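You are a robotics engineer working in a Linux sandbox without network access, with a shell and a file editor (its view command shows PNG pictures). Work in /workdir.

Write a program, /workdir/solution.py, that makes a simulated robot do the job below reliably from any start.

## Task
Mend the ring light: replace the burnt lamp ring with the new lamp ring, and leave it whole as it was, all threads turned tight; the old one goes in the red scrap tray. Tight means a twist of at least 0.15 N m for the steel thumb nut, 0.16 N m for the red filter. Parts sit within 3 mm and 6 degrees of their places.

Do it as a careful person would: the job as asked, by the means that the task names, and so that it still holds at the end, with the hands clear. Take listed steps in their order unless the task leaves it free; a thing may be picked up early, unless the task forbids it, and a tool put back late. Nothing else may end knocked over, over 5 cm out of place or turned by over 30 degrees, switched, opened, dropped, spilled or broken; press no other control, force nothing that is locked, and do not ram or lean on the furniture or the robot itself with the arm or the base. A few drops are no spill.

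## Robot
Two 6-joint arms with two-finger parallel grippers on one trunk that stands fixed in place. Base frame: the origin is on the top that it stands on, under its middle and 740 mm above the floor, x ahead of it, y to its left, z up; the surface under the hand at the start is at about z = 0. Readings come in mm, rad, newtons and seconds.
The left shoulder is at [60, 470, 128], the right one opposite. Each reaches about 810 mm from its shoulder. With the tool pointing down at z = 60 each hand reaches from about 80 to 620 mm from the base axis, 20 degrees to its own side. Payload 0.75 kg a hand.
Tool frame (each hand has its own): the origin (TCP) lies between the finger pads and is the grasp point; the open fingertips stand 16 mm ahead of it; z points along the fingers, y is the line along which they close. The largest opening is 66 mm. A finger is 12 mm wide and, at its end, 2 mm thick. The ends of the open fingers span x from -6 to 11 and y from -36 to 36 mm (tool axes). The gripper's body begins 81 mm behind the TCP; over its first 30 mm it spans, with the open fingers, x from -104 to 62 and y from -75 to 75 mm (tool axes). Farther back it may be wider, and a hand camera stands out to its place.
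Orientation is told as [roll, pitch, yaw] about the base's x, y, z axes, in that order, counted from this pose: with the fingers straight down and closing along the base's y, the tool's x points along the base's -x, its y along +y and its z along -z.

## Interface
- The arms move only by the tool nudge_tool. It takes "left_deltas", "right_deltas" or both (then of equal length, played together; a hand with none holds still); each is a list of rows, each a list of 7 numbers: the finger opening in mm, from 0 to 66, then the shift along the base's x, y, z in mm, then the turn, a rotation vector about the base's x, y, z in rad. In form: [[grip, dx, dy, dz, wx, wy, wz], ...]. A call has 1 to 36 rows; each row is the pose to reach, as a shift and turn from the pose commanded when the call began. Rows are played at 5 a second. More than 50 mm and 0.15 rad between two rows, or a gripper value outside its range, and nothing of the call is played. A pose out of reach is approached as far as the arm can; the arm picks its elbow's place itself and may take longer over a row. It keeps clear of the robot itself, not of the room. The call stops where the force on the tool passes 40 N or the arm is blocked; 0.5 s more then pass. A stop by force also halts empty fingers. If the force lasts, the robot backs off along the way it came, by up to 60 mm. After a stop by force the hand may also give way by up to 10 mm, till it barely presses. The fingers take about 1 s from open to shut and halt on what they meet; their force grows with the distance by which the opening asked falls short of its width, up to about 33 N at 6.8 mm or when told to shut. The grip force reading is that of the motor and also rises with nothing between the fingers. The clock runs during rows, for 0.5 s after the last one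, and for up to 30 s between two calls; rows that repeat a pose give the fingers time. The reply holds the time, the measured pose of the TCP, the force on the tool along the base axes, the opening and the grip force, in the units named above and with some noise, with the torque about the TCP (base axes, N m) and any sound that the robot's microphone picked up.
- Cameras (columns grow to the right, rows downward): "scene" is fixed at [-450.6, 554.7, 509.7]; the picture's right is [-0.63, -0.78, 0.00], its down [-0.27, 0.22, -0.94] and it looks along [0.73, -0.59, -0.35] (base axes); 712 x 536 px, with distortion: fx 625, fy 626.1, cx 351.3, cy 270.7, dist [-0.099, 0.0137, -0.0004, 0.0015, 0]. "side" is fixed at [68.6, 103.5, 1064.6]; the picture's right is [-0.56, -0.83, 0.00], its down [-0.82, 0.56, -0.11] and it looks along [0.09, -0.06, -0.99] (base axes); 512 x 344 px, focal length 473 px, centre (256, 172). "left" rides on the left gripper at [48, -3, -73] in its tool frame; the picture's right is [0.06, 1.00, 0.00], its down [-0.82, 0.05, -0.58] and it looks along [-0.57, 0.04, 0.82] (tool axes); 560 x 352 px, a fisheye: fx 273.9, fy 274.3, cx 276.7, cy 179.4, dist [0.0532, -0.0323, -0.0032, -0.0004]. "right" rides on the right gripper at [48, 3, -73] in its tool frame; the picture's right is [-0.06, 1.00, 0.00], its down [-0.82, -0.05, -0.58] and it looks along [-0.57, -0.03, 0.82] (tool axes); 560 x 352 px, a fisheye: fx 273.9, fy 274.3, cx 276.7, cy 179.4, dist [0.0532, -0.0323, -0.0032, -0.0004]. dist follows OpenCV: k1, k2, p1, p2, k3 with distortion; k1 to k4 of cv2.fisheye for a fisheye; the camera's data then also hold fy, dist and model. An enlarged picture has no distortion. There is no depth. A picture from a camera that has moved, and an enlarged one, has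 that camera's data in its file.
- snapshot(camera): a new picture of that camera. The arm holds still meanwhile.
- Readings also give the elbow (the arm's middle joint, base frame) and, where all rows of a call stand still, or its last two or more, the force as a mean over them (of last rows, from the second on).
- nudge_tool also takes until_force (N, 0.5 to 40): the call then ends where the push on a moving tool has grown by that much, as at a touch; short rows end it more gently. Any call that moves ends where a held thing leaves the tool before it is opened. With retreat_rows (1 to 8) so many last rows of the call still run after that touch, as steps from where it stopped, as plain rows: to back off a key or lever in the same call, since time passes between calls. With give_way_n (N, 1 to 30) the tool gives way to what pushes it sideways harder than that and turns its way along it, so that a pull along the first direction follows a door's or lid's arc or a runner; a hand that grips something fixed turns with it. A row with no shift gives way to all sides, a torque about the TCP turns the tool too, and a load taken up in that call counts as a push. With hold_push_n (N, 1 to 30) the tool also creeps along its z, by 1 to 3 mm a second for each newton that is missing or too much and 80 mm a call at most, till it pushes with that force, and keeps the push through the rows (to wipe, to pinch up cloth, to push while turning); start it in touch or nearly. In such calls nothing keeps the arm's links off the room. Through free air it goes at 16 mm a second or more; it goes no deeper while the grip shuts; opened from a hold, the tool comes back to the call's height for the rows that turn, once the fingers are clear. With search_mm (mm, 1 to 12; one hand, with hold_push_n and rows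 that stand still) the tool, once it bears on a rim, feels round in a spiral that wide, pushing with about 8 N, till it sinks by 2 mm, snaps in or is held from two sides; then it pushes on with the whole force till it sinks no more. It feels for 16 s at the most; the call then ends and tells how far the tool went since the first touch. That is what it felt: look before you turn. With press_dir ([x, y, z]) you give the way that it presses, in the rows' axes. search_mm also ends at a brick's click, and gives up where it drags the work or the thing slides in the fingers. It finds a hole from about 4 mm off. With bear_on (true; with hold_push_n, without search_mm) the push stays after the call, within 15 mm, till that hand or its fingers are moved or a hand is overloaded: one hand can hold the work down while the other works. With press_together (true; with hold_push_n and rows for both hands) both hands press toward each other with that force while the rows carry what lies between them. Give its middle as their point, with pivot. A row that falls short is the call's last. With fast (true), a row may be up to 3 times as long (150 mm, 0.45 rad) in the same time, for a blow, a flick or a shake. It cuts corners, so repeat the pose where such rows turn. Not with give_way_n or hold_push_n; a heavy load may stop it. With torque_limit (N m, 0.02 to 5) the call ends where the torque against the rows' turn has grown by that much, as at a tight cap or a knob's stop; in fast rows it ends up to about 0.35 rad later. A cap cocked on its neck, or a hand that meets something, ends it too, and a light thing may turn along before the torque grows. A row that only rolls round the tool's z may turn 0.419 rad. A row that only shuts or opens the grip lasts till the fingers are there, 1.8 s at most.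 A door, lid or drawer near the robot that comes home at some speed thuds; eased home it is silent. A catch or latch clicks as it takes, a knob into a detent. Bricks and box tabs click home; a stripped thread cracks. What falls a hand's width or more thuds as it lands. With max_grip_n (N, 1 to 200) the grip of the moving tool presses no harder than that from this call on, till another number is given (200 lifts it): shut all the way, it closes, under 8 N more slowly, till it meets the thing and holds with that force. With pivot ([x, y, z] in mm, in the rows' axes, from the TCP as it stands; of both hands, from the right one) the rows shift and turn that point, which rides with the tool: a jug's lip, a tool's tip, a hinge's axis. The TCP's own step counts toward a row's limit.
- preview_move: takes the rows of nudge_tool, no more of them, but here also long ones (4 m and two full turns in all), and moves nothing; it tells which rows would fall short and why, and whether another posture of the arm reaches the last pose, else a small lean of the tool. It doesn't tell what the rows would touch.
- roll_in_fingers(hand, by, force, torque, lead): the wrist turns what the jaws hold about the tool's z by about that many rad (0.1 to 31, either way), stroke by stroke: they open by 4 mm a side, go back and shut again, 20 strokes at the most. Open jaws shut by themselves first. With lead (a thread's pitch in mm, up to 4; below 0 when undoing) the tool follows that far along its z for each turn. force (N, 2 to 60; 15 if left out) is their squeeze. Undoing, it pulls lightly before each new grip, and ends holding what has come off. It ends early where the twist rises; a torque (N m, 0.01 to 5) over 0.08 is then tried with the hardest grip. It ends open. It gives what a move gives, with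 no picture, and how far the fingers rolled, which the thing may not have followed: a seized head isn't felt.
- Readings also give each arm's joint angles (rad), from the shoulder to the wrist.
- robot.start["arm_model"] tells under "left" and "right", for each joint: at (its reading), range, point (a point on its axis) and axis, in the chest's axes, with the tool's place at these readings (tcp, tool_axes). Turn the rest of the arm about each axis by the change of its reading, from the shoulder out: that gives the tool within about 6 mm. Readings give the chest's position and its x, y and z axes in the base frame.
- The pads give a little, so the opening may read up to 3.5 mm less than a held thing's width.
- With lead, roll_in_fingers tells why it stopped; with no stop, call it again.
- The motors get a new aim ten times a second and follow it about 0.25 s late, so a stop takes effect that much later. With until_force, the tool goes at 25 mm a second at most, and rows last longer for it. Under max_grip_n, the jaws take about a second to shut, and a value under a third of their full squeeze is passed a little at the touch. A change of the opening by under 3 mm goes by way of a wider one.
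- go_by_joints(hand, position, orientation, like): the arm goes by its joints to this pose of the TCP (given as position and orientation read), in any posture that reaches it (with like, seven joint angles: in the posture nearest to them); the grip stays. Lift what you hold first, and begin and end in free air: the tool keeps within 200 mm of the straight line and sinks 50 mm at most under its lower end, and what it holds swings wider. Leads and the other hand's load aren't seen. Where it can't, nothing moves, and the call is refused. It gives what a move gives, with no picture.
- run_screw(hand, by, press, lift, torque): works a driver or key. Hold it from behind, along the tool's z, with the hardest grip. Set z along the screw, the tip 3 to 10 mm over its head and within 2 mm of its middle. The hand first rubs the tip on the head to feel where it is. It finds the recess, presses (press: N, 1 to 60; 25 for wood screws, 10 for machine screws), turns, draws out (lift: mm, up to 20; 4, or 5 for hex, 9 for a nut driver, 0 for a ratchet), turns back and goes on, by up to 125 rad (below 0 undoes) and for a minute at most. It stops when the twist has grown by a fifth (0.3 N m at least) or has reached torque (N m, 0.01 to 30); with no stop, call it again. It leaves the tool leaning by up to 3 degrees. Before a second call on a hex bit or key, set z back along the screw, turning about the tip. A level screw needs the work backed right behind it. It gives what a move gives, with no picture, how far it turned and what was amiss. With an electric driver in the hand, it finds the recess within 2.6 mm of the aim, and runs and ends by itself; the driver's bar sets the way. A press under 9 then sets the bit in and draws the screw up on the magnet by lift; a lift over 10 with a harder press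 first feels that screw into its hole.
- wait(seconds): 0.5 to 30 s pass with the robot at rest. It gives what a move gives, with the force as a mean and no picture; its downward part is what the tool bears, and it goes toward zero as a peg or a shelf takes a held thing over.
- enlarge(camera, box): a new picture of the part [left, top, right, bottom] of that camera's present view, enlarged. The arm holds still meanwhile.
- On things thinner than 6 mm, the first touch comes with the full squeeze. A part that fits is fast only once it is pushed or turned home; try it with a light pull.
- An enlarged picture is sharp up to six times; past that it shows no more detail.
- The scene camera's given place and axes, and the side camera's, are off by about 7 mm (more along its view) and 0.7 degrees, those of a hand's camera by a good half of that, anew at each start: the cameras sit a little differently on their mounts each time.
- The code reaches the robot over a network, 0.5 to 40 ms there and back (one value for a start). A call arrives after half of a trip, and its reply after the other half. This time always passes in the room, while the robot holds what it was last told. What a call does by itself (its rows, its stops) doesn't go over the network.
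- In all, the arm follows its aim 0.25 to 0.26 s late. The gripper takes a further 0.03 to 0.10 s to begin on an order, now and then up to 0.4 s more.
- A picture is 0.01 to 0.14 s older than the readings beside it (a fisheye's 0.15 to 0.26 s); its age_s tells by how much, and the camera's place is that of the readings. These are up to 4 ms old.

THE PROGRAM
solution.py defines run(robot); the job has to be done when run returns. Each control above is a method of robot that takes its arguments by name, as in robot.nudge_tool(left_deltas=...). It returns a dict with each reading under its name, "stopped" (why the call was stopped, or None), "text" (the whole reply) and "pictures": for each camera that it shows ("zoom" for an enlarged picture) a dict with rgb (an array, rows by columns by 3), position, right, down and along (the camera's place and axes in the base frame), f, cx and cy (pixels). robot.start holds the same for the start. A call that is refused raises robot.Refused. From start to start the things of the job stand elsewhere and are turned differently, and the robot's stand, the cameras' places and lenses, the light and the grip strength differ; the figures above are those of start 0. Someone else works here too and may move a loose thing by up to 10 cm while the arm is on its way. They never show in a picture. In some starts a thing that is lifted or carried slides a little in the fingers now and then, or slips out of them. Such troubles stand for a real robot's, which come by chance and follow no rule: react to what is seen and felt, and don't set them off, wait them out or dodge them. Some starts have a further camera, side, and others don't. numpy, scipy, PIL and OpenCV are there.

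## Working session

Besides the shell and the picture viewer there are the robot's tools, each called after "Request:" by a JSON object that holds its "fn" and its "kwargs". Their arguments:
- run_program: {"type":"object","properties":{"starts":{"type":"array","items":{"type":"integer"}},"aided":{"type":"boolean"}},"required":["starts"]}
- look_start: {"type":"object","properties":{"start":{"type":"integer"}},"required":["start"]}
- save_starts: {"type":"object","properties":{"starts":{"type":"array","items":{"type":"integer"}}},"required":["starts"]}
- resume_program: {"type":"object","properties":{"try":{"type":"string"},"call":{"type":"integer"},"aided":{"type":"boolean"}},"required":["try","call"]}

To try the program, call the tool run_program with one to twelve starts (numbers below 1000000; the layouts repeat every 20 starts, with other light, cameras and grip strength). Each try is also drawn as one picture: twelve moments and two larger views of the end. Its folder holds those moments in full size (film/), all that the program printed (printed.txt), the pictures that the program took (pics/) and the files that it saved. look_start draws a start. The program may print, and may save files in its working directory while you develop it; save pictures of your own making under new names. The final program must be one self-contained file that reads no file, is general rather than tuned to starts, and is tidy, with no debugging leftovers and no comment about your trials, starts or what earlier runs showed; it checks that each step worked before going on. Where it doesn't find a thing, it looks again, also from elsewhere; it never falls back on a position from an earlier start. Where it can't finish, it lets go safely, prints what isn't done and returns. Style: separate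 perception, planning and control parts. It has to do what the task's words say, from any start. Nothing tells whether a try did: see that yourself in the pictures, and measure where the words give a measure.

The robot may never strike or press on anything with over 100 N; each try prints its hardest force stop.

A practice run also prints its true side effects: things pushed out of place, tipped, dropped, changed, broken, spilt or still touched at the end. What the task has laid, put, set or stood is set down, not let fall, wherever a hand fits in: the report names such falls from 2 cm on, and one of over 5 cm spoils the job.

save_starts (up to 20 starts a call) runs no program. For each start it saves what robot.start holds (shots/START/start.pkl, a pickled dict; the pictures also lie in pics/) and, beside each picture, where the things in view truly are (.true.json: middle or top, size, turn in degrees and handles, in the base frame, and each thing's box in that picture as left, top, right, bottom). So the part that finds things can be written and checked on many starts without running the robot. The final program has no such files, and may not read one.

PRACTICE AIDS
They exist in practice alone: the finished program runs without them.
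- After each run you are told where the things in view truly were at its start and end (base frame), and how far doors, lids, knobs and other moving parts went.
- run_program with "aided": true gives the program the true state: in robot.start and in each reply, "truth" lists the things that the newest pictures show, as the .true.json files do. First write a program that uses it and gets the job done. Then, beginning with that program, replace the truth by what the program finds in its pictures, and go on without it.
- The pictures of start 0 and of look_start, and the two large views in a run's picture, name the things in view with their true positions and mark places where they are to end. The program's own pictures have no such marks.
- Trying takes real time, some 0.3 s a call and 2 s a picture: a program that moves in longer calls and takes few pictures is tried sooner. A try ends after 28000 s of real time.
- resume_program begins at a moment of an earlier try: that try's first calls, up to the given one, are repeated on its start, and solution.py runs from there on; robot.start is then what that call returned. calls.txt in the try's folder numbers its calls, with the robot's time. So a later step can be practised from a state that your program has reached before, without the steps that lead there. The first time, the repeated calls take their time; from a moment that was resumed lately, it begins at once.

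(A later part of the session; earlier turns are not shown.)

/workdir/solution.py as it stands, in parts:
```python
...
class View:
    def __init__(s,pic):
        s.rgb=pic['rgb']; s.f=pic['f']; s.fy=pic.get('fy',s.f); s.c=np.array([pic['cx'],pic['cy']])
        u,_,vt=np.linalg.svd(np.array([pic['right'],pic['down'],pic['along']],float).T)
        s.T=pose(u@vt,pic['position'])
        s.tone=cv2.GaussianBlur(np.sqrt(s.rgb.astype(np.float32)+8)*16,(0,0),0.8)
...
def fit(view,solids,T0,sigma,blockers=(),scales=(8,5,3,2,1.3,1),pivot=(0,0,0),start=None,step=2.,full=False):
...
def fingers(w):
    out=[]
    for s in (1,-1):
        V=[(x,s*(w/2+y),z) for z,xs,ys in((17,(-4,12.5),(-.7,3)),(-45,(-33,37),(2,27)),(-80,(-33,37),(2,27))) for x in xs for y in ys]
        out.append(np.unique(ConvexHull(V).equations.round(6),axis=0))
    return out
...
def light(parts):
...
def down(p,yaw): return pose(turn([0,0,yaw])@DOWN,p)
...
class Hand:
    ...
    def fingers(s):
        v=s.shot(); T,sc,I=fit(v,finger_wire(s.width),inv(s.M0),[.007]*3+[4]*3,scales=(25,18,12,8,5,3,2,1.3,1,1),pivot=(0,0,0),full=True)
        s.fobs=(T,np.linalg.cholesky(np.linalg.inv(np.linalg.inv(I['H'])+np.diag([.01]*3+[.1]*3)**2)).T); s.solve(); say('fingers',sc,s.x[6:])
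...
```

```bash
mkdir -p /workdir/src; cd /workdir/src; cat > a_geometry.py <<'E'
"""Mend the ring light: take it apart, swap the lamp ring, and put it together again.

Lengths are in mm, angles in rad, poses are 4 x 4 matrices. The file has five parts: geometry,
the shapes of things, perception, planning, and control (one hand, then the job itself).
"""
import math
from dataclasses import dataclass

import cv2
import numpy as np
from scipy import ndimage
from scipy.optimize import least_squares
from scipy.spatial import ConvexHull
from scipy.spatial.transform import Rotation

# ======================================================================================
# Geometry
# ======================================================================================

DOWN = np.diag([-1.0, 1.0, -1.0])
UP = np.array([0.0, 0.0, 1.0])


class Trouble(Exception):
    """A step could not be done."""


def turn(vector):
    return cv2.Rodrigues(np.array(vector, float))[0]


def turn_vector(R):
    return Rotation.from_matrix(R).as_rotvec()


def pose(R=None, p=(0, 0, 0)):
    T = np.eye(4)
    T[:3, 3] = p
    if R is not None:
        T[:3, :3] = R
    return T


def shift(x, y, z):
    return pose(None, (x, y, z))


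def standing(p, yaw=0.0):
    """The pose of a thing that stands upright at p."""
    return pose(turn([0, 0, yaw]), p)


def pointing_down(p, yaw):
    """The pose of a tool at p with its fingers straight down."""
    return pose(turn([0, 0, yaw]) @ DOWN, p)


def inv(T):
    return pose(T[:3, :3].T, -T[:3, :3].T @ T[:3, 3])


def apply(T, points):
    return np.asarray(points, float) @ T[:3, :3].T + T[:3, 3]


def twist(x, pivot=(0, 0, 0)):
    """The pose that turns by x[:3] about a pivot and shifts by x[3:]."""
    R = turn(x[:3])
    return pose(R, pivot - R @ pivot + x[3:])


def gap(A, B, pivot=(0, 0, 0)):
    """The x for which B = A @ twist(x, pivot)."""
    E = inv(A) @ B
    return np.r_[turn_vector(E[:3, :3]), apply(E, pivot) - pivot]


def spread(degrees, mm):
    """Standard deviations for the six parts of a twist."""
    return np.r_[np.radians(degrees) * np.ones(3), mm * np.ones(3)]


def wrap(angle, period=2 * math.pi):
    return (angle + period / 2) % period - period / 2


def yaw_of(T):
    """The turn about the vertical of an upright thing or of a tool that points down."""
    return math.atan2(-T[0, 1], T[1, 1])


def tilt_of(T):
    return math.acos(np.clip(T[2, 2], -1, 1))


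def orthonormal(columns):
    u, _, vt = np.linalg.svd(np.array(columns, float).T)
    return u @ vt


def heading(angle):
    return np.array([math.cos(angle), math.sin(angle), 0.0])


class Kinematics:
    """One arm's six joints, as the robot describes them."""

    JOINTS = [0, 1, 3, 4, 5, 6]

    def __init__(self, start, side):
        model = start["arm_model"][side]
        chest = pose(orthonormal(start["chest axes"]), start["chest position"])
        self.rest = np.array(model["at"])[self.JOINTS]
        self.limits = np.array(model["range"])[self.JOINTS]
        self.points = apply(chest, np.array(model["point"])[self.JOINTS])
        axes = np.array(model["axis"])[self.JOINTS] @ chest[:3, :3].T
        self.axes = axes / np.linalg.norm(axes, axis=1, keepdims=True)
        self.tool = chest @ pose(orthonormal(model["tool_axes"]), model["tcp"])
        self.shoulder, elbow, wrist = self.points[[1, 2, 4]]
        self.span = np.linalg.norm(elbow - self.shoulder) + np.linalg.norm(wrist - elbow)
        self.hand_length = np.linalg.norm(self.tool[:3, 3] - wrist)

    def chain(self, q):
        T, axes, points = np.eye(4), [], []
        for axis, point, angle in zip(self.axes, self.points, q - self.rest):
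            axes.append(T[:3, :3] @ axis)
            points.append(apply(T, point))
            R = turn(axis * angle)
            T = T @ pose(R, point - R @ point)
        return T @ self.tool, np.array(axes), np.array(points)

    def forward(self, q):
        return self.chain(q)[0]

    def inverse(self, T, q):
        """The joint angles near q that bring the tool to T, or as near to it as the arm gets."""
        q = np.array(q, float)
        for _ in range(25):
            F, axes, points = self.chain(q)
            J = np.r_[axes.T * 200, np.cross(axes, F[:3, 3] - points).T]
            error = np.r_[turn_vector(T[:3, :3] @ F[:3, :3].T) * 200, T[:3, 3] - F[:3, 3]]
            step = np.linalg.solve(J.T @ J + 4 * np.eye(6), J.T @ error)
            q += step * min(1, 0.3 / max(abs(step).max(), 1e-9))
            if abs(step).max() < 2e-5:
                break
        return q

    def spare_reach(self, p):
        """How much farther the arm could stretch with the tool pointing down at p."""
        wrist = np.asarray(p, float) + UP * self.hand_length
        return self.span - np.linalg.norm(wrist - self.shoulder, axis=-1)


E
cat > b_shapes.py <<'E'
# ======================================================================================
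# Shapes
# ======================================================================================

def circle(centre, radius, count):
    """Points on a circle and the tangents there."""
    a = np.arange(count) * 2 * math.pi / count
    return np.array(centre) + radius * np.c_[np.cos(a), np.sin(a)], np.c_[-np.sin(a), np.cos(a)]


def lifted(points, z):
    return np.c_[points, np.full(len(points), z)]


class Prism:
    """A convex solid with upright sides; bores are (x, y, radius). Its edges count by weight."""

    def __init__(self, outline, z0, z1, bores=(), weight=1.0, foot=True):
        self.outline = np.array(outline, float)
        self.z0, self.z1, self.bores, self.weight, self.foot = z0, z1, bores, weight, foot
        sides = np.roll(self.outline, -1, 0) - self.outline
        self.lengths = np.linalg.norm(sides, axis=1)
        self.tangents = sides / self.lengths[:, None]
        self.normals = np.c_[self.tangents[:, 1], -self.tangents[:, 0]]
        walls = np.c_[lifted(self.normals, 0), -(self.normals * self.outline).sum(1)]
        self.planes = np.r_[walls, [[0, 0, 1, -z1], [0, 0, -1, z0]]]

    def rim(self, step):
        counts = np.maximum(1, np.round(self.lengths / step)).astype(int)
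        side = np.repeat(np.arange(len(counts)), counts)
        along = np.concatenate([(np.arange(n) + 0.5) / n for n in counts]) * self.lengths[side]
        return self.outline[side] + self.tangents[side] * along[:, None], self.tangents[side]

    def flanks(self, eye):
        facing = ((eye[:2] - self.outline) * self.normals).sum(1) > 0
        return self.outline[facing != np.roll(facing, 1)]

    def edges(self, eye, step):
        """Points on the edges that face an eye, and the edges' directions there."""
        rim, tangents = self.rim(step)
        facing = ((eye[:2] - rim) * np.c_[tangents[:, 1], -tangents[:, 0]]).sum(1) > 0
        found = []
        for z, face_seen, wanted in ((self.z1, eye[2] > self.z1, True),
                                     (self.z0, eye[2] < self.z0, self.foot or eye[2] < self.z0)):
            seen = (facing | face_seen) & wanted
            found.append((lifted(rim[seen], z), lifted(tangents[seen], 0)))
            for x, y, radius in self.bores if face_seen else ():
                points, along = circle((x, y), radius, max(14, int(2 * math.pi * radius / step)))
                found.append((lifted(points, z), lifted(along, 0)))
        heights = np.arange(self.z0 + step / 2, self.z1 - step / 4, step)
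        for corner in self.flanks(eye):
            found.append((np.c_[np.tile(corner, (len(heights), 1)), heights],
                          np.tile(UP, (len(heights), 1))))
        return tuple(np.concatenate(column) for column in zip(*found))


class Round(Prism):
    """An upright cylinder."""

    def __init__(self, radius, z0, z1, at=(0, 0), bore=0, **options):
        self.centre, self.radius = np.array(at, float), radius
        bores = [(*at, bore)] if bore else ()
        super().__init__(circle(at, radius, 18)[0], z0, z1, bores, **options)

    def rim(self, step):
        return circle(self.centre, self.radius, max(10, int(2 * math.pi * self.radius / step)))

    def flanks(self, eye):
        towards = eye[:2] - self.centre
        distance = np.linalg.norm(towards)
        if distance <= self.radius:
            return []
        a = math.atan2(towards[1], towards[0]) + np.array([-1, 1]) * math.acos(self.radius / distance)
        return self.centre + self.radius * np.c_[np.cos(a), np.sin(a)]


class Wire:
    """Straight edges that hide nothing."""

    weight = 1.0
    planes = np.array([[0.0, 0.0, 0.0, 1.0]])

    def __init__(self, segments):
        self.segments = np.array(segments, float)

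    def edges(self, eye, step):
        points, directions = [], []
        for a, b in self.segments:
            length = np.linalg.norm(b - a)
            along = np.linspace(0.1, 0.9, max(4, int(2 * length / step)))
            points.append(a + (b - a) * along[:, None])
            directions.append(np.tile((b - a) / length, (len(along), 1)))
        return np.concatenate(points), np.concatenate(directions)


def block(half_x, half_y, z0, z1, **options):
    corners = [(half_x, -half_y), (half_x, half_y), (-half_x, half_y), (-half_x, -half_y)]
    return Prism(corners, z0, z1, **options)


def lozenge(z0, z1, **options):
    """The outline that the lamp clamp and the shelf under the rings share."""
    half = [(26, -14), (26, 14), (10, 52.9), (-10, 52.9)]
    return Prism(half + [(-x, -y) for x, y in half], z0, z1, **options)


# The gripper, in its tool frame.
TIP = 16.0              # the fingertips stand this far ahead of the TCP
WIDEST = 66.0


def finger_edges(width):
    """The edges of the two fingers that the hand's camera sees in outline."""
    edges = [[(8.5, -0.18, 16), (-1.4, -0.18, 16.1)],
             [(-1.6, -0.15, 15.7), (-14.5, 3.43, -19.6)],
             [(8.63, 1.9, 15.1), (15.8, 17.37, -20.4)]]
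    return [Wire([[(x, side * (width / 2 + y), z) for x, y, z in edge]
                  for edge in edges for side in (1, -1)])]


def finger_hulls(width):
    """The bounding planes of each finger, a little generous."""
    levels = ((17, (-3.5, 10.5), (-0.8, 3)), (-45, (-27, 25), (3, 30)), (-80, (-33, 37), (3, 30)))
    hulls = []
    for side in (1, -1):
        corners = [(x, side * (width / 2 + y), z) for z, xs, ys in levels for x in xs for y in ys]
        hulls.append(np.unique(ConvexHull(corners).equations.round(6), axis=0))
    return hulls


E
cat > b2_parts.py <<'E'
# The ring light, with its origin on the table under the barrel and its posts along y.
POST_Y = 43.0
BARREL_TOP = 125.0
STUD_TOP = 125.0
FRAME = [block(44.3, 59.4, 0, 8), block(22.1, 22.1, 7, 57, weight=0.5, foot=False),
         block(19.7, 35.6, 7, 34.6, weight=0.5, foot=False), lozenge(57, 62),
         Round(12, 62, BARREL_TOP, foot=False, weight=0)]
FRAME += [Round(5.9, 62, 109, (0, y), foot=False) for y in (-POST_Y, POST_Y)]
FRAME += [Round(4.15, 7, 8.5, (x, y), foot=False) for x in (-33.1, 33.1) for y in (-48.1, 48.1)]


@dataclass(eq=False)
class Part:
    """A part of the light. Its own origin is the middle of its underside."""

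    name: str
    kind: str           # "ring", "clamp", "nut" or "filter"
    colour: str
    width: float        # across the faces that the fingers hold
    height: float
    hold: float         # the height of the fingertips above its underside when it is held
    seat: tuple         # its place in the light's frame

    def solids(self, x=0.0, y=0.0, z=0.0, foot=True):
        if self.kind == "ring":
            return [Round(25.7, z, z + self.height, (x, y), bore=13.3, foot=foot)]
        if self.kind == "clamp":
            return [lozenge(z, z + self.height)]
        if self.kind == "nut":
            return [Round(11.4, z + 5.2, z + 15.6, (x, y), bore=3.6)]
        return [Round(17.35, z, z + 14.1, (x, y), foot=foot)]


def list_parts():
    """The parts from the bottom up, and the new lamp ring."""
    return [Part("burnt lamp ring", "ring", "brown", 52, 12, 4, (0, 0, 62)),
            Part("reflector ring", "ring", "gold", 52, 12, 3.5, (0, 0, 76)),
            Part("diffuser ring", "ring", "grey", 52, 10, 3, (0, 0, 88)),
            Part("polariser ring", "ring", "blue", 52, 10, 3, (0, 0, 98)),
            Part("lamp clamp", "clamp", "black", 52, 8, 1.5, (0, 0, 109)),
            Part("left thumb nut", "nut", "grey", 24, 16, 7, (0, POST_Y, 117)),
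            Part("right thumb nut", "nut", "grey", 24, 16, 7, (0, -POST_Y, 117)),
            Part("red filter", "filter", "red", 35, 14, 4.5, (0, 0, 117)),
            Part("new lamp ring", "ring", "green", 52, 12, 4, (0, 0, 62))]


def light_solids(mounted):
    return FRAME + [s for part in mounted for s in part.solids(*part.seat, foot=False)]


E
cat > c_vision.py <<'E'
# ======================================================================================
# Perception
# ======================================================================================

class View:
    """A picture with its camera's data."""

    def __init__(self, picture):
        self.rgb = np.ascontiguousarray(picture["rgb"])
        self.focal = np.array([picture["f"], picture.get("fy", picture["f"])])
        self.centre = np.array([picture["cx"], picture["cy"]])
        self.model, self.dist = picture.get("model"), picture.get("dist")
        axes = orthonormal([picture["right"], picture["down"], picture["along"]])
        self.camera = pose(axes, picture["position"])
        self.tone = cv2.GaussianBlur(16 * np.sqrt(self.rgb.astype(np.float32) + 8), (0, 0), 0.8)

    def project(self, Q):
        """The pixels of points given in the camera's frame."""
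        if self.model == "fisheye":
            r = np.maximum(np.hypot(Q[:, 0], Q[:, 1]), 1e-9)
            a = np.minimum(np.arctan2(r, Q[:, 2]), 1.3)
            bent = a * (1 + sum(k * a ** (2 * i + 2) for i, k in enumerate(self.dist)))
            return Q[:, :2] * (bent / r)[:, None] * self.focal + self.centre
        flat = Q[:, :2] / np.maximum(Q[:, 2:], 1)
        if self.model is not None:
            r2 = np.minimum((flat ** 2).sum(1, keepdims=True), 1.5)
            flat = flat * (1 + self.dist[0] * r2 + self.dist[1] * r2 ** 2)
        return flat * self.focal + self.centre

    def shows(self, Q, border=4):
        """Which of these points (camera frame) fall within the picture."""
        u = self.project(Q)
        size = np.array(self.rgb.shape[1::-1])
        ahead = Q[:, 2] > np.maximum(5, 0.56 * np.linalg.norm(Q, axis=1))
        return ahead & (u > border).all(1) & (u < size - 1 - border).all(1)

    def edge_peaks(self, pixels, normals, reach):
        """Where, and how strongly, the picture changes along a normal through each pixel."""
        offsets = np.arange(-reach - 2.0, reach + 2.5)
        tangents = np.c_[-normals[:, 1], normals[:, 0]]
        profile = 0
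        for beside in (-2, 0, 2):
            at = (pixels + beside * tangents)[:, None] + offsets[:, None] * normals[:, None]
            profile = profile + cv2.remap(self.tone, at.astype(np.float32), None, cv2.INTER_LINEAR,
                                          borderMode=cv2.BORDER_REPLICATE) / 3
        slope = np.linalg.norm(profile[:, 2:] - profile[:, :-2], axis=2) / 2
        before, here, after = slope[:, :-2], slope[:, 1:-1], slope[:, 2:]
        peak = (here > before) & (here >= after)
        fraction = 0.5 * (before - after) / np.minimum(before - 2 * here + after, -1e-6)
        return offsets[2:-2] + np.where(peak, fraction, 0), np.where(peak, here, 0)


def hidden(points, eye, planes):
    """Which points a convex solid hides from an eye."""
    a = points @ planes[:, :3].T + planes[:, 3]
    b = planes[:, :3] @ eye + planes[:, 3]
    with np.errstate(divide="ignore", invalid="ignore"):
        crossing = a / (a - b)
    enter = np.where(a > b, crossing, -np.inf).max(1)
    leave = np.where(a < b, crossing, np.inf).min(1)
    return (np.maximum(enter, 0.004) < np.minimum(leave, 1)) & ~((a > 0) & (b > 0)).any(1)


def screens(solids, T):
    """The solids of a thing at T (camera frame), as planes that may hide other things."""
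    return [solid.planes @ inv(T) for solid in solids]


def visible_edges(view, solids, T, blockers, step):
    """Edge points of a thing at T (camera frame) that the view shows, with directions and weights."""
    eye = inv(T)[:3, 3]
    found = [(i, *solid.edges(eye, step)) for i, solid in enumerate(solids) if solid.weight]
    owner = np.concatenate([np.full(len(points), i) for i, points, _ in found])
    P, D = (np.concatenate([entry[k] for entry in found]) for k in (1, 2))
    Q = apply(T, P)
    seen = view.shows(Q)
    for i, solid in enumerate(solids):
        others = np.flatnonzero(seen & (owner != i))
        seen[others[hidden(P[others], eye, solid.planes)]] = False
    for planes in blockers:
        rest = np.flatnonzero(seen)
        seen[rest[hidden(Q[rest], np.zeros(3), planes)]] = False
    return P[seen], D[seen], np.array([solid.weight for solid in solids])[owner[seen]]


@dataclass
class Fit:
    """A thing's pose in a camera's frame, the share of its edges found, and the pose's weight."""

    T: np.ndarray
    score: float = 0.0
    information: np.ndarray = None

    def whitener(self, floor):
        covariance = np.linalg.inv(self.information) + np.diag(floor ** 2)
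        return np.linalg.cholesky(np.linalg.inv(covariance)).T


FINE = (3, 2, 1.3, 1)
NEAR = (10, 7, 5) + FINE
FAR = (25, 16) + NEAR


def fit_edges(view, solids, expected, sigma, blockers=(), scales=NEAR, pivot=(0, 0, 0),
              start=None, step=2.0):
    """Draws a model onto the picture's edges, from coarse to fine scales (in pixels)."""
    T = expected if start is None else start
    pivot, prior = np.array(pivot, float), np.diag(1 / sigma ** 2)
    for scale in scales:
        P, D, weights = visible_edges(view, solids, T, blockers, step)
        if len(P) < 12:
            return Fit(T)
        Q = apply(T, P)
        pixels = view.project(Q)
        along = view.project(Q + 0.2 * D @ T[:3, :3].T) - pixels
        length = np.maximum(np.linalg.norm(along, axis=1), 1e-9)
        normals = np.c_[along[:, 1], -along[:, 0]] / length[:, None]
        weights = weights * np.minimum(1, length / 0.2 * Q[:, 2] / view.focal[0])
        offsets, slope = view.edge_peaks(pixels, normals, int(2.5 * scale + 1))
        rank = slope / np.maximum(slope.max(1, keepdims=True), 1e-6)
        strength = slope ** 2 / (slope ** 2 + 25) * np.sqrt(np.minimum(1, rank + 0.05))
        for _ in range(4):
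            Q = apply(T, P)
            misses = offsets - ((view.project(Q) - pixels) * normals).sum(1, keepdims=True)
            likely = strength * np.exp(-0.5 * (misses / scale) ** 2)
            total = likely.sum(1)
            residual = (likely * misses).sum(1) / np.maximum(total, 1e-9)
            w = weights * total / (total + 0.15) / (4 * scale ** 2)
            n = normals * view.focal
            pull = np.c_[n, -(n * Q[:, :2]).sum(1) / Q[:, 2]] / Q[:, 2:] @ T[:3, :3]
            J = np.c_[np.cross(P - pivot, pull), pull]
            H = (J.T * w) @ J + prior
            x = np.linalg.solve(H, J.T @ (w * residual) - prior @ gap(expected, T, pivot))
            T = T @ twist(x, pivot)
    return Fit(T, float(likely.max(1) @ weights / weights.sum()), H)


def search_edges(view, solids, expected, sigma, blockers=(), pivot=(0, 0, 0), tries=8, step=2.0):
    """The best of several fits, begun from poses scattered about the expected one."""
    pivot, dice = np.array(pivot, float), np.random.default_rng(0)
    fits = []
    for k in range(tries):
        start = expected @ twist(dice.normal(size=6) * sigma * 0.7 * (k > 1), pivot)
        scales = (FAR if k % 2 else NEAR)[:-2]
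        fits.append(fit_edges(view, solids, expected, sigma, blockers, scales, pivot, start, 1.5 * step))
    best = max(fits, key=lambda fit: fit.score - 0.004 * np.sum((gap(expected, fit.T, pivot) / sigma) ** 2))
    return fit_edges(view, solids, expected, sigma, blockers, FINE[1:], pivot, best.T, step)


class Calibration:
    """Learns from pictures where a hand truly is for given joint readings.

    Its unknowns are the joints' zero errors, the camera's seat on the hand and a shift of the
    whole arm. What they leave unexplained in the last picture is kept as a local correction.
    """

    PRIOR = np.r_[np.full(6, 0.04), spread(0.4, 4), np.full(3, 10.0)]
    PIVOT = np.array([0.0, 0.0, 100.0])

    def __init__(self, arm, mount):
        self.arm, self.nominal_mount = arm, mount
        self.x = np.zeros(15)
        self.fingers, self.sightings, self.local = None, [], np.eye(4)

    @property
    def mount(self):
        return self.nominal_mount @ twist(self.x[6:12])

    def modelled(self, q, x=None):
        x = self.x if x is None else x
        return shift(*x[12:]) @ self.arm.forward(q + x[:6])

    def tool(self, q):
        return self.local @ self.modelled(q)

    def joints(self, T, near):
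        goal = shift(*-self.x[12:]) @ inv(self.local) @ T
        return self.arm.inverse(goal, near + self.x[:6]) - self.x[:6]

    def add_fingers(self, fit):
        self.fingers = fit.T, fit.whitener(spread(0.6, 0.1))
        self.solve()

    def add_sighting(self, q, fit, place):
        """Takes in that a thing whose place is known was seen at joint angles q."""
        if all(abs(q - old[0]).max() > 0.06 for old in self.sightings):
            self.sightings.append((q, fit.T, fit.whitener(spread(0.2, 0.8)), place))
            self.solve()
        self.local = place @ inv(fit.T) @ inv(self.modelled(q) @ self.mount)

    def solve(self):
        def residuals(x):
            mount = self.nominal_mount @ twist(x[6:12])
            rows = [x / self.PRIOR]
            if self.fingers:
                rows.append(self.fingers[1] @ gap(self.fingers[0], inv(mount)))
            for q, seen, whitener, place in self.sightings:
                rows.append(whitener @ gap(seen, inv(self.modelled(q, x) @ mount) @ place, self.PIVOT))
            return np.concatenate(rows)

        self.x = least_squares(residuals, self.x, x_scale=self.PRIOR, loss="soft_l1", f_scale=2.5,
                               max_nfev=12).x


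E
cat > e_hand.py <<'E'
# ======================================================================================
# Control: one hand
# ======================================================================================

class Hand:
    """Moves one hand to true poses, allowing for its joints' friction and play."""

    STICTION = np.radians([0.12, 0.6, 0.45, 0.2, 0.25, 0.12])   # a joint trails its aim by this
    PLAY = np.radians([0.1, 0.05, 0.05, 0.14, 0.06, 0.07])      # a link trails its motor by this
    SLIGHT = np.radians([0.02, 0.03, 0.03, 0.08, 0.08, 0.1])    # not worth a move
    CLOSE_UP = [137, 0, 417, 280]

    def __init__(self, robot, side):
        self.robot, self.side = robot, side
        self.arm = Kinematics(robot.start, side)
        self.motors, self.slack = None, np.zeros(6)
        self.opening = WIDEST
        self.read(robot.start)
        mount = inv(self.reading) @ View(robot.start["pictures"][side]).camera
        self.calibration = Calibration(self.arm, mount)

    def read(self, reply):
        def get(name):
            return np.array(reply[f"{self.side}_{name}"], float)

        R = Rotation.from_euler("xyz", get("orientation")).as_matrix() @ DOWN
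        self.reading = pose(R, get("position"))
        self.track(self.arm.inverse(self.reading, get("joint angles")[Kinematics.JOINTS]))
        self.width, self.force, self.moment = float(get("width")), get("contact_force"), get("moment")
        self.stopped = reply.get("stopped")

    def track(self, motors):
        if self.motors is not None:
            self.slack = np.clip(self.slack - (motors - self.motors), -self.PLAY, self.PLAY)
        self.motors = motors

    @property
    def joints(self):
        return self.motors + self.slack

    @property
    def tool(self):
        return self.calibration.tool(self.joints)

    @property
    def position(self):
        return self.tool[:3, 3]

    @property
    def camera(self):
        return self.tool @ self.calibration.mount

    def picture(self, close=True):
        """A picture from the hand's camera: enlarged about the fingertips, or its whole view."""
        if close:
            view = View(self.robot.enlarge(camera=self.side, box=self.CLOSE_UP)["pictures"]["zoom"])
        else:
            view = View(self.robot.snapshot(camera=self.side)["pictures"][self.side])
        self.track(self.arm.inverse(view.camera @ inv(self.calibration.nominal_mount), self.motors))
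        view.camera = self.camera
        view.fingers = [planes @ self.calibration.mount for planes in finger_hulls(self.width)]
        return view

    def play(self, aims, **options):
        """Plays rows that lead through these motor angles, in as many calls as they need."""
        base = self.arm.forward(self.motors)
        for first in range(0, len(aims), 36):
            poses = [self.arm.forward(q) for q in aims[first:first + 36]]
            rows = [[self.opening, *(T[:3, 3] - base[:3, 3]), *turn_vector(T[:3, :3] @ base[:3, :3].T)]
                    for T in poses]
            self.send(rows, **options)
            if self.stopped:
                return
            base = poses[-1]

    def send(self, rows, **options):
        rows = [[float(value) for value in row] for row in rows]
        self.read(self.robot.nudge_tool(**{f"{self.side}_deltas": rows}, **options))

    def follow(self, poses, **options):
        """Leads the tool through closely spaced true poses, and leaves the joints relaxed."""
        aims, links, ways = [], self.joints, np.zeros(6)
        for T in poses:
            following = self.calibration.joints(T, links)
            moving = abs(following - links) * math.sqrt(len(poses)) > self.SLIGHT
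            ways = np.where(moving, np.sign(following - links), ways)
            links = following
            motors = np.where(ways != 0, links + ways * self.PLAY, links - self.slack)
            aims.append(motors + ways * self.STICTION)
        self.play(aims + [aims[-1], motors], **options)

    def move(self, goal, pace=25.0, yaw_change=None, **options):
        """One straight move to a true pose, at most pace mm a row."""
        start = self.tool
        if yaw_change is None:
            yaw_change = wrap(yaw_of(goal) - yaw_of(start))
        lean = turn_vector((turn(UP * yaw_change) @ start[:3, :3]).T @ goal[:3, :3])
        way = goal[:3, 3] - start[:3, 3]
        count = math.ceil(max(1, np.linalg.norm(way) / pace, (abs(yaw_change) + np.linalg.norm(lean)) / 0.12))
        self.follow([pose(turn(UP * yaw_change * t) @ start[:3, :3] @ turn(lean * t), start[:3, 3] + way * t)
                     for t in np.arange(1, count + 1) / count], **options)

    def settle(self, goal, within=0.6, pace=25.0, tries=5):
        """Moves to a true pose and corrects what the readings show to be left over."""
        for _ in range(tries):
            self.move(goal, pace)
            error = gap(goal, self.tool)
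            if self.stopped:
                return False
            if np.linalg.norm(error[3:]) < within and np.linalg.norm(error[:3]) < 0.012 * within:
                return True
        return False

    def nudge(self, way, rows=1, rest=0, **options):
        """Shifts the aim by a plain step, whether or not the hand can follow."""
        steps = [[self.opening, *np.multiply(way, (i + 1) / rows), 0, 0, 0] for i in range(rows)]
        self.send(steps + steps[-1:] * rest, **options)

    def jaws(self, opening, **options):
        self.opening = float(np.clip(opening, 0, WIDEST))
        self.nudge((0, 0, 0), rest=1, **options)


E
cd ..; cat > dev/dbg.py <<'E'
import pickle
np.set_printoptions(precision=2,suppress=True,linewidth=170)
TXT=open('log.txt','w'); LAST={}
def say(*a): print(*a,file=TXT,flush=True)
def truth(name): return [(t.get('centre'),t['yaw'],t.get('tilt')) for t in LAST.get('truth',[]) if t['name']==name]
_read=Hand.read
def _r(self,reply):
    _read(self,reply); LAST.update(reply)
    if reply.get('stopped'): say('STOPPED',reply['stopped'])
    for l in reply['text'].split('\n'):
        if l.startswith(('sound','heard')) or 'sound' in l: say('SOUND',l)
Hand.read=_r
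def draw(view,solids,T,blockers=(),im=None,col=(0,255,0)):
    if im is None: im=view.rgb[...,::-1].copy()
    P=visible_edges(view,solids,T,blockers,1.5)[0]
    for u in view.project(apply(T,P)): cv2.circle(im,tuple(np.round(u).astype(int)),0,col,-1)
    return im
def scene(robot,p,half=60):
    P=robot.start['pictures']['scene']; q=np.array(p)-P['position']
    u=P['cx']+P['f']*q@P['right']/(q@P['along']); v=P['cy']+P['f']*q@P['down']/(q@P['along'])
    r=robot.enlarge(camera='scene',box=[int(u-half),int(v-half*.75),int(u+half),int(v+half*.75)]); LAST['truth']=r.get('truth',[]); return r
E
cat > dev/e2.py <<'E'
LOG=[]
class X:
  def __init__(s,robot):
    s.robot=robot; LAST.update(robot.start); c=np.array(truth('red filter')[0][0]); c[2]=0; s.c=c; s.W=pose(None,c)
    s.parts=list_parts(); s.on=s.parts[:8]
  def look(s,h,wide=False,held=None,tag=''):
    v=h.picture(); S=light_solids(s.on); T0=inv(v.camera)@s.W; bl=list(v.fingers)
    if held: bl+=screens(held[0].solids(),inv(h.calibration.mount)@held[1])
    if wide: f=search_edges(v,S,T0,spread(4,10),bl,Calibration.PIVOT,tries=24)
    else: f=fit_edges(v,S,T0,spread(.5,3),bl,pivot=Calibration.PIVOT)
    h.calibration.add_sighting(h.joints,f,s.W)
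    LOG.append(dict(rgb=v.rgb,f=v.focal,c=v.centre,T=f.T,M=h.calibration.mount,on=[p.name for p in s.on],width=h.width,truth=LAST.get('truth'),tag=tag,W=s.W,held=held and (held[0].name,held[1])))
    say('look %.2f'%f.score,'innov',gap(T0,f.T,Calibration.PIVOT)*[57,57,57,1,1,1],'tcp',h.position-s.c,'tilt',np.degrees(h.tool[:2,2]))
    return v
  def go(s,h,p,yaw,within=.6,pace=25):
    G=pointing_down(p,yaw); t=LAST['t']; ok=h.settle(G,within,pace); say('  go',ok,'%.1f'%(LAST['t']-t),gap(G,h.tool)*[57,57,57,1,1,1])
  def st(s,h,n,p=None): say('    ',h.position-(s.c if p is None else p),'yaw %.0f'%np.degrees(yaw_of(h.tool)),'w',h.width,'F',h.force,'M',h.moment,truth(n))
  def spin(s,h,a,dz,per=.35,**k):
    n=math.ceil(abs(a)/per); ax=-h.reading[:3,2]
    h.send([[h.opening,0,0,dz*(i+1)/n,*(ax*a*(i+1)/n)] for i in range(n)],**k)
  def unscrew(s,h,part,y0,sweep,N):
    seat=s.c+part.seat; p=seat+UP*(part.hold+TIP); ecc=-.7*heading(y0)*-1
    s.go(h,p+UP*25,y0,2); h.jaws(part.width+8); s.look(h); s.go(h,p+UP*12+ecc,y0,.8); s.look(h); s.go(h,p+ecc,y0,pace=5); s.look(h)
    s.on=[q for q in s.on if q is not part]; tot=0
    for k in range(10):
        h.jaws(0); s.st(h,N,p); s.spin(h,sweep,sweep/6.28); tot+=sweep; s.st(h,N,p); z=h.position[2]
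        h.nudge((0,0,7),rows=2,rest=1); s.st(h,N,p)
        if h.position[2]-z>1.8: break
        h.nudge((0,0,-7)); h.jaws(part.width+8); s.spin(h,-sweep,0); s.go(h,p+ecc+UP*tot/6.28,y0)
        s.look(h,held=(part,inv(h.tool)@pose(None,seat+UP*tot/6.28)))
        s.go(h,p+ecc+UP*tot/6.28,y0)
    h.nudge((0,0,-3))
    return inv(h.tool)@pose(None,h.position-UP*(part.hold+TIP))
  def away(s,h,part,grip,spot,N):
    yaw=yaw_of(h.tool); p=h.position; p[2]=165; h.move(pointing_down(p,yaw),pace=6); s.look(h,held=(part,grip),tag='held'); s.st(h,N); scene(s.robot,s.c+[0,0,120],50)
    s.go(h,[*spot,165],yaw,5); s.go(h,[*spot,TIP+part.hold+12],yaw,2); s.st(h,N,np.zeros(3)); h.move(pointing_down([*spot,TIP+part.hold-5],yaw),pace=4); s.st(h,N,np.zeros(3))
    h.nudge((0,0,3)); h.jaws(min(66,part.width+14)); s.st(h,N,np.zeros(3)); s.go(h,[*spot,60],yaw,5)
    v=h.picture(); LOG.append(dict(rgb=v.rgb,f=v.focal,c=v.centre,T=inv(v.camera)@shift(*spot,0),M=h.calibration.mount,width=h.width,truth=LAST.get('truth'),tag='table',part=part.name))
    s.go(h,[*spot,165],yaw,8); s.st(h,N)
  def lift(s,h,part,yaw,N):
    seat=s.c+part.seat; p=seat+UP*(part.hold+TIP)+3*heading(yaw); h.jaws(64)
    s.go(h,[*p[:2],165],yaw,2); s.look(h); s.go(h,p+UP*14,yaw,.8,pace=12); s.look(h); s.go(h,p,yaw,pace=5); s.look(h); s.go(h,p,yaw,pace=5); h.jaws(0); s.st(h,N,p)
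    s.on=[q for q in s.on if q is not part]
    return inv(h.tool)@pose(None,seat)
  def setup(s):
    robot=s.robot; c=s.c; L=Hand(robot,'left'); R=Hand(robot,'right')
    s.go(R,[280,-440,260],.5,20); s.go(L,[200,250,200],0,20)
    v=L.picture(); f=fit_edges(v,finger_edges(L.width),inv(L.calibration.mount),spread(.4,4),scales=FAR); L.calibration.add_fingers(f); say(f.score,L.calibration.x[6:12])
    s.go(L,c+[-40,0,200],0,5); s.look(L,True)
    s.go(L,c+[0,60,180],-1.57,5); s.look(L,True)
    s.go(L,c+[-50,50,170],-.8,5); s.look(L)
    return L
def run(robot):
  try:
    s=X(robot); L=s.setup(); P=s.parts; r=math.radians
    g=s.unscrew(L,P[7],r(-150),r(120),'red filter'); s.away(L,P[7],g,(200,200),'red filter')
    s.go(L,s.c+[0,43,170],r(-170),5); g=s.unscrew(L,P[5],r(-170),r(180),'steel thumb nut'); s.away(L,P[5],g,(260,220),'steel thumb nut')
    s.go(L,s.c+[0,-43,170],r(-170),5); g=s.unscrew(L,P[6],r(-170),r(180),'steel thumb nut'); s.away(L,P[6],g,(320,220),'steel thumb nut')
    for i,spot,N in((4,(120,260),'lamp clamp'),(3,(230,290),'polariser ring'),(2,(310,290),'diffuser ring'),(1,(230,370),'reflector ring'),(0,(310,370),'burnt lamp ring')):
        g=s.lift(L,P[i],r(-90),N); s.away(L,P[i],g,spot,N)
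    L.jaws(66)
    for d,y in(([-60,0,170],0),([-90,0,150],0),([0,90,160],-90),([-50,50,170],-45),([0,0,170],-90),([0,0,160],-45)):
        s.go(L,s.c+d,r(y),4); s.look(L,tag='bare')
    s.go(L,[250,330,200],r(-90),9); scene(robot,s.c+[0,0,90],45); scene(robot,[250,280,0],130)
  finally:
    pickle.dump(LOG,open('log.pkl','wb'))
E
cat > mk.sh <<'E'
cd /workdir; cat src/a_geometry.py src/b_shapes.py src/b2_parts.py src/c_vision.py src/e_hand.py dev/dbg.py dev/$1.py > solution.py; python3 -m py_compile solution.py
E
sh mk.sh e2
```

```text
(no output)
```

Request:
{"fn": "run_program", "kwargs": {"starts": [0], "aided": true}}

```text
start 0: the program ran to its end; ended at 835 s after 683 calls; force stops 12, the hardest at 61 N; side effects: none; picture: runs/008_start0/film.png
truly, at the start (base frame, mm): lamp ring middle [128.0, 112.0, 7.0], turned 10.0 degrees; reflector ring middle [260.0, 80.0, 82.0], turned -90.0 degrees; diffuser ring middle [260.0, 80.0, 93.0], turned -90.0 degrees; polariser ring middle [260.0, 80.0, 103.0], turned -90.0 degrees; lamp clamp middle [260.0, 80.0, 113.0], turned -90.0 degrees; steel thumb nut middle [260.0, 123.0, 125.0], turned -90.0 degrees; steel thumb nut middle [260.0, 37.0, 125.0], turned -90.0 degrees; red filter middle [260.0, 80.0, 124.0], turned -90.0 degrees; burnt lamp ring middle [260.0, 80.0, 69.0], turned -90.0 degrees; red scrap tray top [230.0, -220.0, 4.0], turned -90.0 degrees; ring light leaflet middle [505.0, 198.0, 133.0], turned -80.0 degrees; scrap tray middle [230.0, -220.0, 14.0], turned -90.0 degrees
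truly, at the end (base frame, mm): lamp ring middle [128.0, 112.0, 7.0], turned 10.0 degrees; reflector ring middle [260.0, 79.0, 82.0], turned -82.0 degrees; diffuser ring middle [260.0, 80.0, 93.0], turned -79.0 degrees; polariser ring middle [261.0, 80.0, 103.0], turned -76.0 degrees; lamp clamp middle [260.0, 80.0, 113.0], turned -91.0 degrees; steel thumb nut middle [260.0, 123.0, 129.0], turned 165.0 degrees; steel thumb nut middle [260.0, 37.0, 130.0], turned -97.0 degrees; red filter middle [201.0, 203.0, 7.0], turned 16.0 degrees; burnt lamp ring middle [260.0, 80.0, 69.0], turned -88.0 degrees; red scrap tray top [230.0, -220.0, 4.0], turned -90.0 degrees; ring light leaflet middle [505.0, 198.0, 133.0], turned -80.0 degrees; scrap tray middle [230.0, -220.0, 14.0], turned -90.0 degrees; pen pot middle [600.0, -420.0, 49.0], turned -90.0 degrees; notebook middle [550.0, 540.0, 7.0], turned -82.0 degrees
```

```bash
cd /workdir; D=$(ls -d runs/*|tail -1); wc -l $D/log.txt; head -75 $D/log.txt | cut -c1-190
```

```text
338 runs/008_start0/log.txt
  go True 4.2 [-1.38 -0.   -0.07  2.23 -0.03 -4.96]
  go True 2.1 [ 0.42 -0.25  0.07  1.1   0.94 -2.53]
0.9351390485738243 [ 0.    0.   -0.   -1.04 -1.88 -0.18]
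  go True 2.5 [-0.69  0.11 -0.15  0.18 -0.27  3.4 ]
look 0.68 innov [ 2.91 -1.06 -2.26  9.96  8.86  2.78] tcp [-48.07  -6.3  194.85] tilt [-1.15 -2.17]
  go True 7.6 [ 1.62  0.88 -0.11  0.01 -0.81  1.35]
look 0.69 innov [-0.53 -0.   -0.1  -0.14 -1.39 -0.83] tcp [  0.07  60.87 180.04] tilt [-1.44  1.13]
  go True 6.5 [-0.79 -0.18  0.31 -0.2   0.12 -2.15]
look 0.68 innov [0.18 0.03 0.09 0.47 0.05 0.96] tcp [-50.29  50.4  170.75] tilt [0.75 0.18]
  go True 6.8 [-0.13 -0.2  -0.15  0.33  0.45 -0.29]
look 0.71 innov [ 0.25 -0.3   0.01  0.11  0.39 -0.44] tcp [  1.36   0.01 163.63] tilt [-0.37 -0.38]
  go True 6.1 [ 0.12 -0.07  0.01 -0.24 -0.28  0.68]
look 0.72 innov [-0.16  0.21 -0.01 -1.04 -1.29  0.32] tcp [  0.56   1.16 148.73] tilt [0.1  0.21]
  go False 6.3 [-0.27 -0.    0.15 -1.07  0.09 -0.97]
look 0.70 innov [ 0.2  -0.11 -0.03  1.06  1.16 -0.46] tcp [ -2.37  -2.18 139.05] tilt [ 0.04 -0.46]
     [-2.87 -1.84  1.54] yaw -150 w 33.9 F [-0.5  0.3  0.6] M [0.01 0.1  0.03] [([260.0, 80.0, 124.0], -90.0, 0)]
     [ 2.25 -2.22  2.85] yaw -30 w 33.9 F [ 1.9 -1.7 -2.6] M [-0.47 -0.08 -0.03] [([260.0, 80.0, 124.0], 29.0, 0)]
     [ 1.83 -2.13  3.55] yaw -30 w 33.9 F [  2.3  -1.9 -10.1] M [-0.31 -0.21  0.02] [([260.0, 80.0, 124.0], 29.0, 0)]
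  go False 5.6 [ 0.1   0.24  0.07  0.62 -0.74  1.21]
look 0.69 innov [-0.17  0.04  0.07 -0.38 -0.59  0.64] tcp [  0.06   0.82 135.86] tilt [0.23 0.29]
  go True 1.4 [ 0.08  0.1   0.08  0.29 -0.08 -0.03]
     [-0.41 -0.1   0.39] yaw -150 w 33.9 F [-1.5  2.6  0. ] M [-0.3  -0.15 -0.02] [([260.0, 80.0, 124.0], 29.0, 0)]
     [ 0.62 -0.58  1.65] yaw -30 w 33.9 F [-0.4  0.9 -0.5] M [-0.42  0.03 -0.06] [([260.0, 80.0, 125.0], 149.0, 0)]
     [ 0.63 -0.58  1.68] yaw -30 w 33.9 F [ 0.5 -1.3 -8.7] M [-0.34 -0.07  0.04] [([260.0, 80.0, 125.0], 149.0, 0)]
  go False 5.7 [-0.25 -0.08  0.19 -1.14  0.65 -0.21]
look 0.69 innov [ 0.29 -0.01 -0.03  0.58  1.05 -0.72] tcp [ -1.71  -2.59 139.12] tilt [ 0.08 -0.62]
  go False 5.8 [-0.31 -0.04 -0.04 -0.56  2.11 -0.71]
     [-0.89 -1.32  1.38] yaw -150 w 34.1 F [0.2 0.8 0.6] M [0.01 0.01 0.  ] [([260.0, 80.0, 125.0], 149.0, 0)]
     [-0.52 -1.12  2.07] yaw -31 w 34.1 F [-2.5  5.6  0.4] M [-0.47  0.01 -0.08] [([260.0, 80.0, 125.0], -93.0, 0)]
     [-0.45 -1.24  2.09] yaw -30 w 34.2 F [-2.1  3.8 -7.8] M [-0.3  -0.12 -0.02] [([260.0, 80.0, 125.0], -93.0, 0)]
  go False 5.6 [-0.02  0.03  0.03  0.7   0.22 -2.37]
look 0.68 innov [-0.28 -0.01 -0.04 -1.11 -1.03  0.33] tcp [  2.07   0.9  140.6 ] tilt [0.04 0.25]
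  go False 5.9 [ 0.35 -0.08 -0.05 -0.35 -1.82  1.82]
     [-1.19 -0.16  0.05] yaw -150 w 34.0 F [-0.1  0.9 -2.2] M [-0.3  -0.04 -0.01] [([260.0, 80.0, 125.0], -93.0, 0)]
     [ 1.8  -0.79  1.01] yaw -30 w 33.9 F [ 2.6 -1.5 -0.7] M [-0.34 -0.01 -0.05] [([260.0, 80.0, 125.0], 27.0, 0)]
     [ 0.67 -0.3   2.64] yaw -30 w 33.9 F [  2.9  -2.6 -15.7] M [-0.21 -0.25  0.  ] [([260.0, 80.0, 125.0], 25.0, 0)]
  go True 5.7 [-0.11  0.03 -0.08 -0.2   0.08 -0.56]
look 0.69 innov [ 0.04  0.06  0.    0.39  0.08 -0.15] tcp [ -0.92  -1.05 140.08] tilt [ 0.19 -0.22]
  go True 6.0 [ 0.06 -0.05  0.03 -0.11  0.19 -0.27]
     [-0.68 -0.43  1.66] yaw -150 w 33.7 F [-0.9  1.   0.6] M [-0.14 -0.01 -0.03] [([260.0, 80.0, 125.0], 22.0, 0)]
     [-0.1  -0.25  2.84] yaw -30 w 33.8 F [-1.   3.5  0.9] M [-0.3  -0.01 -0.01] [([260.0, 80.0, 126.0], 140.0, 0)]
     [-0.09 -0.24  2.95] yaw -30 w 33.6 F [ 1.4 -0.6 -8.6] M [-0.3  -0.14 -0.02] [([260.0, 80.0, 126.0], 140.0, 0)]
  go False 5.6 [-0.22 -0.08  0.08 -0.24  0.02 -1.01]
look 0.68 innov [ 0.02 -0.03 -0.05 -0.41 -0.12 -0.  ] tcp [  0.56  -0.57 140.49] tilt [ 0.07 -0.34]
  go False 5.9 [-0.02  0.14  0.05 -0.62  0.58 -0.33]
     [-0.83 -0.79  2.7 ] yaw -150 w 33.7 F [ 1.8 -3.4 -0.8] M [ 0.08  0.11 -0.02] [([260.0, 80.0, 126.0], 140.0, 0)]
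     [ 1.12 -0.6   3.32] yaw -31 w 33.7 F [-0.5  2.6 -0.5] M [-0.37 -0.03 -0.03] [([260.0, 80.0, 126.0], -102.0, 0)]
     [ 1.1  -0.6   3.42] yaw -30 w 33.7 F [ 2.2 -1.1 -5.4] M [-0.21 -0.05  0.  ] [([260.0, 80.0, 126.0], -102.0, 0)]
  go False 5.7 [-0.24  0.13 -0.06  0.61  1.49 -0.79]
look 0.68 innov [0.05 0.03 0.11 0.31 0.18 0.19] tcp [  0.51  -1.84 140.05] tilt [ 0.27 -0.21]
  go False 5.9 [-0.34 -0.06 -0.13 -0.18  2.   -2.35]
     [-0.59 -0.59  4.14] yaw -150 w 33.5 F [-0.7  0.2  1.6] M [0.07 0.06 0.03] [([260.0, 80.0, 126.0], -102.0, 0)]
     [-0.16 -0.55  5.99] yaw -30 w 33.5 F [-3.5  4.8 -1.3] M [-0.08 -0.06 -0.02] [([260.0, 80.0, 128.0], 17.0, 3)]
     [ 0.14 -1.12 10.39] yaw -30 w 33.5 F [-1.4  4.4 -2.2] M [-0.16 -0.11 -0.02] [([260.0, 80.0, 132.0], 17.0, 3)]
look 0.74 innov [ 0.19 -0.44 -0.16  0.21  0.49 -1.04] tcp [  0.7   -2.09 161.63] tilt [-0.57  0.22]
     [  0.7   -2.09 161.63] yaw -30 w 33.5 F [ 3.1 -6.1  1.2] M [0.21 0.07 0.01] [([261.0, 78.0, 146.0], 18.0, 0)]
  go True 3.8 [-0.22  0.04 -0.26  0.41  1.69  1.3 ]
  go True 3.3 [ 0.36 -0.08 -0.46 -1.07 -0.09  0.36]
     [200.88 199.38  32.14] yaw -30 w 33.5 F [ 1.1 -2.4  0.6] M [0.14 0.08 0.04] [([202.0, 202.0, 17.0], 18.0, 0)]
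     [200.68 199.6   20.1 ] yaw -30 w 33.5 F [-3.2  5.6 10.6] M [-0.2   0.07  0.01] [([201.0, 203.0, 7.0], 16.0, 0)]
     [200.4  199.89  19.72] yaw -31 w 48.4 F [-1.2  1.5 -0.3] M [ 0.04 -0.03 -0.02] [([201.0, 203.0, 7.0], 16.0, 0)]
  go True 1.3 [-0.09 -0.11 -0.01 -1.31 -0.41  0.25]
  go True 2.0 [ 0.01  0.07  0.33  0.11 -0.89  2.34]
     [-60.55 119.29 162.66] yaw -31 w 48.4 F [ 0.9 -1.3  0.3] M [ 0.06  0.04 -0.04] [([201.0, 203.0, 7.0], 16.0, 0)]
  go True 5.2 [ 1.64 -1.12  0.03  0.24  0.46  1.82]
  go True 1.2 [ 0.03 -0.01 -0.18  0.38  1.21  1.25]
look 0.79 innov [-0.09  0.39  0.14  0.28 -0.24  0.65] tcp [  0.04  41.92 163.17] tilt [0.38 0.07]
  go True 3.9 [-0.12 -0.03 -0.17  0.44  0.4  -0.44]
look 0.77 innov [ 0.2  -0.18 -0.12  0.32  0.09 -0.04] tcp [ -0.34  42.2  152.27] tilt [-0.22 -0.36]
  go True 2.9 [-0.11 -0.07  0.04  0.04  0.52 -0.12]
look 0.76 innov [-0.02 -0.03 -0.02  0.02 -0.73  0.19] tcp [  0.33  42.77 139.86] tilt [-0.09 -0.08]
     [ 0.04  0.25 -0.27] yaw -170 w 22.0 F [-1.   1.9  0.4] M [-0.09 -0.06  0.06] [([260.0, 123.0, 125.0], -90.0, 0), ([260.0, 37.0, 125.0], -90.0, 0)]
     [-0.31  0.68  0.66] yaw 9 w 22.0 F [-1.1  4.   0.8] M [-0.46 -0.2  -0.03] [([260.0, 123.0, 125.0], 86.0, 0), ([260.0, 37.0, 125.0], -90.0, 0)]
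     [-0.29  0.64  0.71] yaw 10 w 22.0 F [  0.1   0.7 -11.1] M [-0.34 -0.26 -0.01] [([260.0, 123.0, 125.0], 86.0, 0), ([260.0, 37.0, 125.0], -90.0, 0)]
  go False 5.6 [ 0.24  0.04 -0.1  -0.33 -1.17  0.9 ]
```

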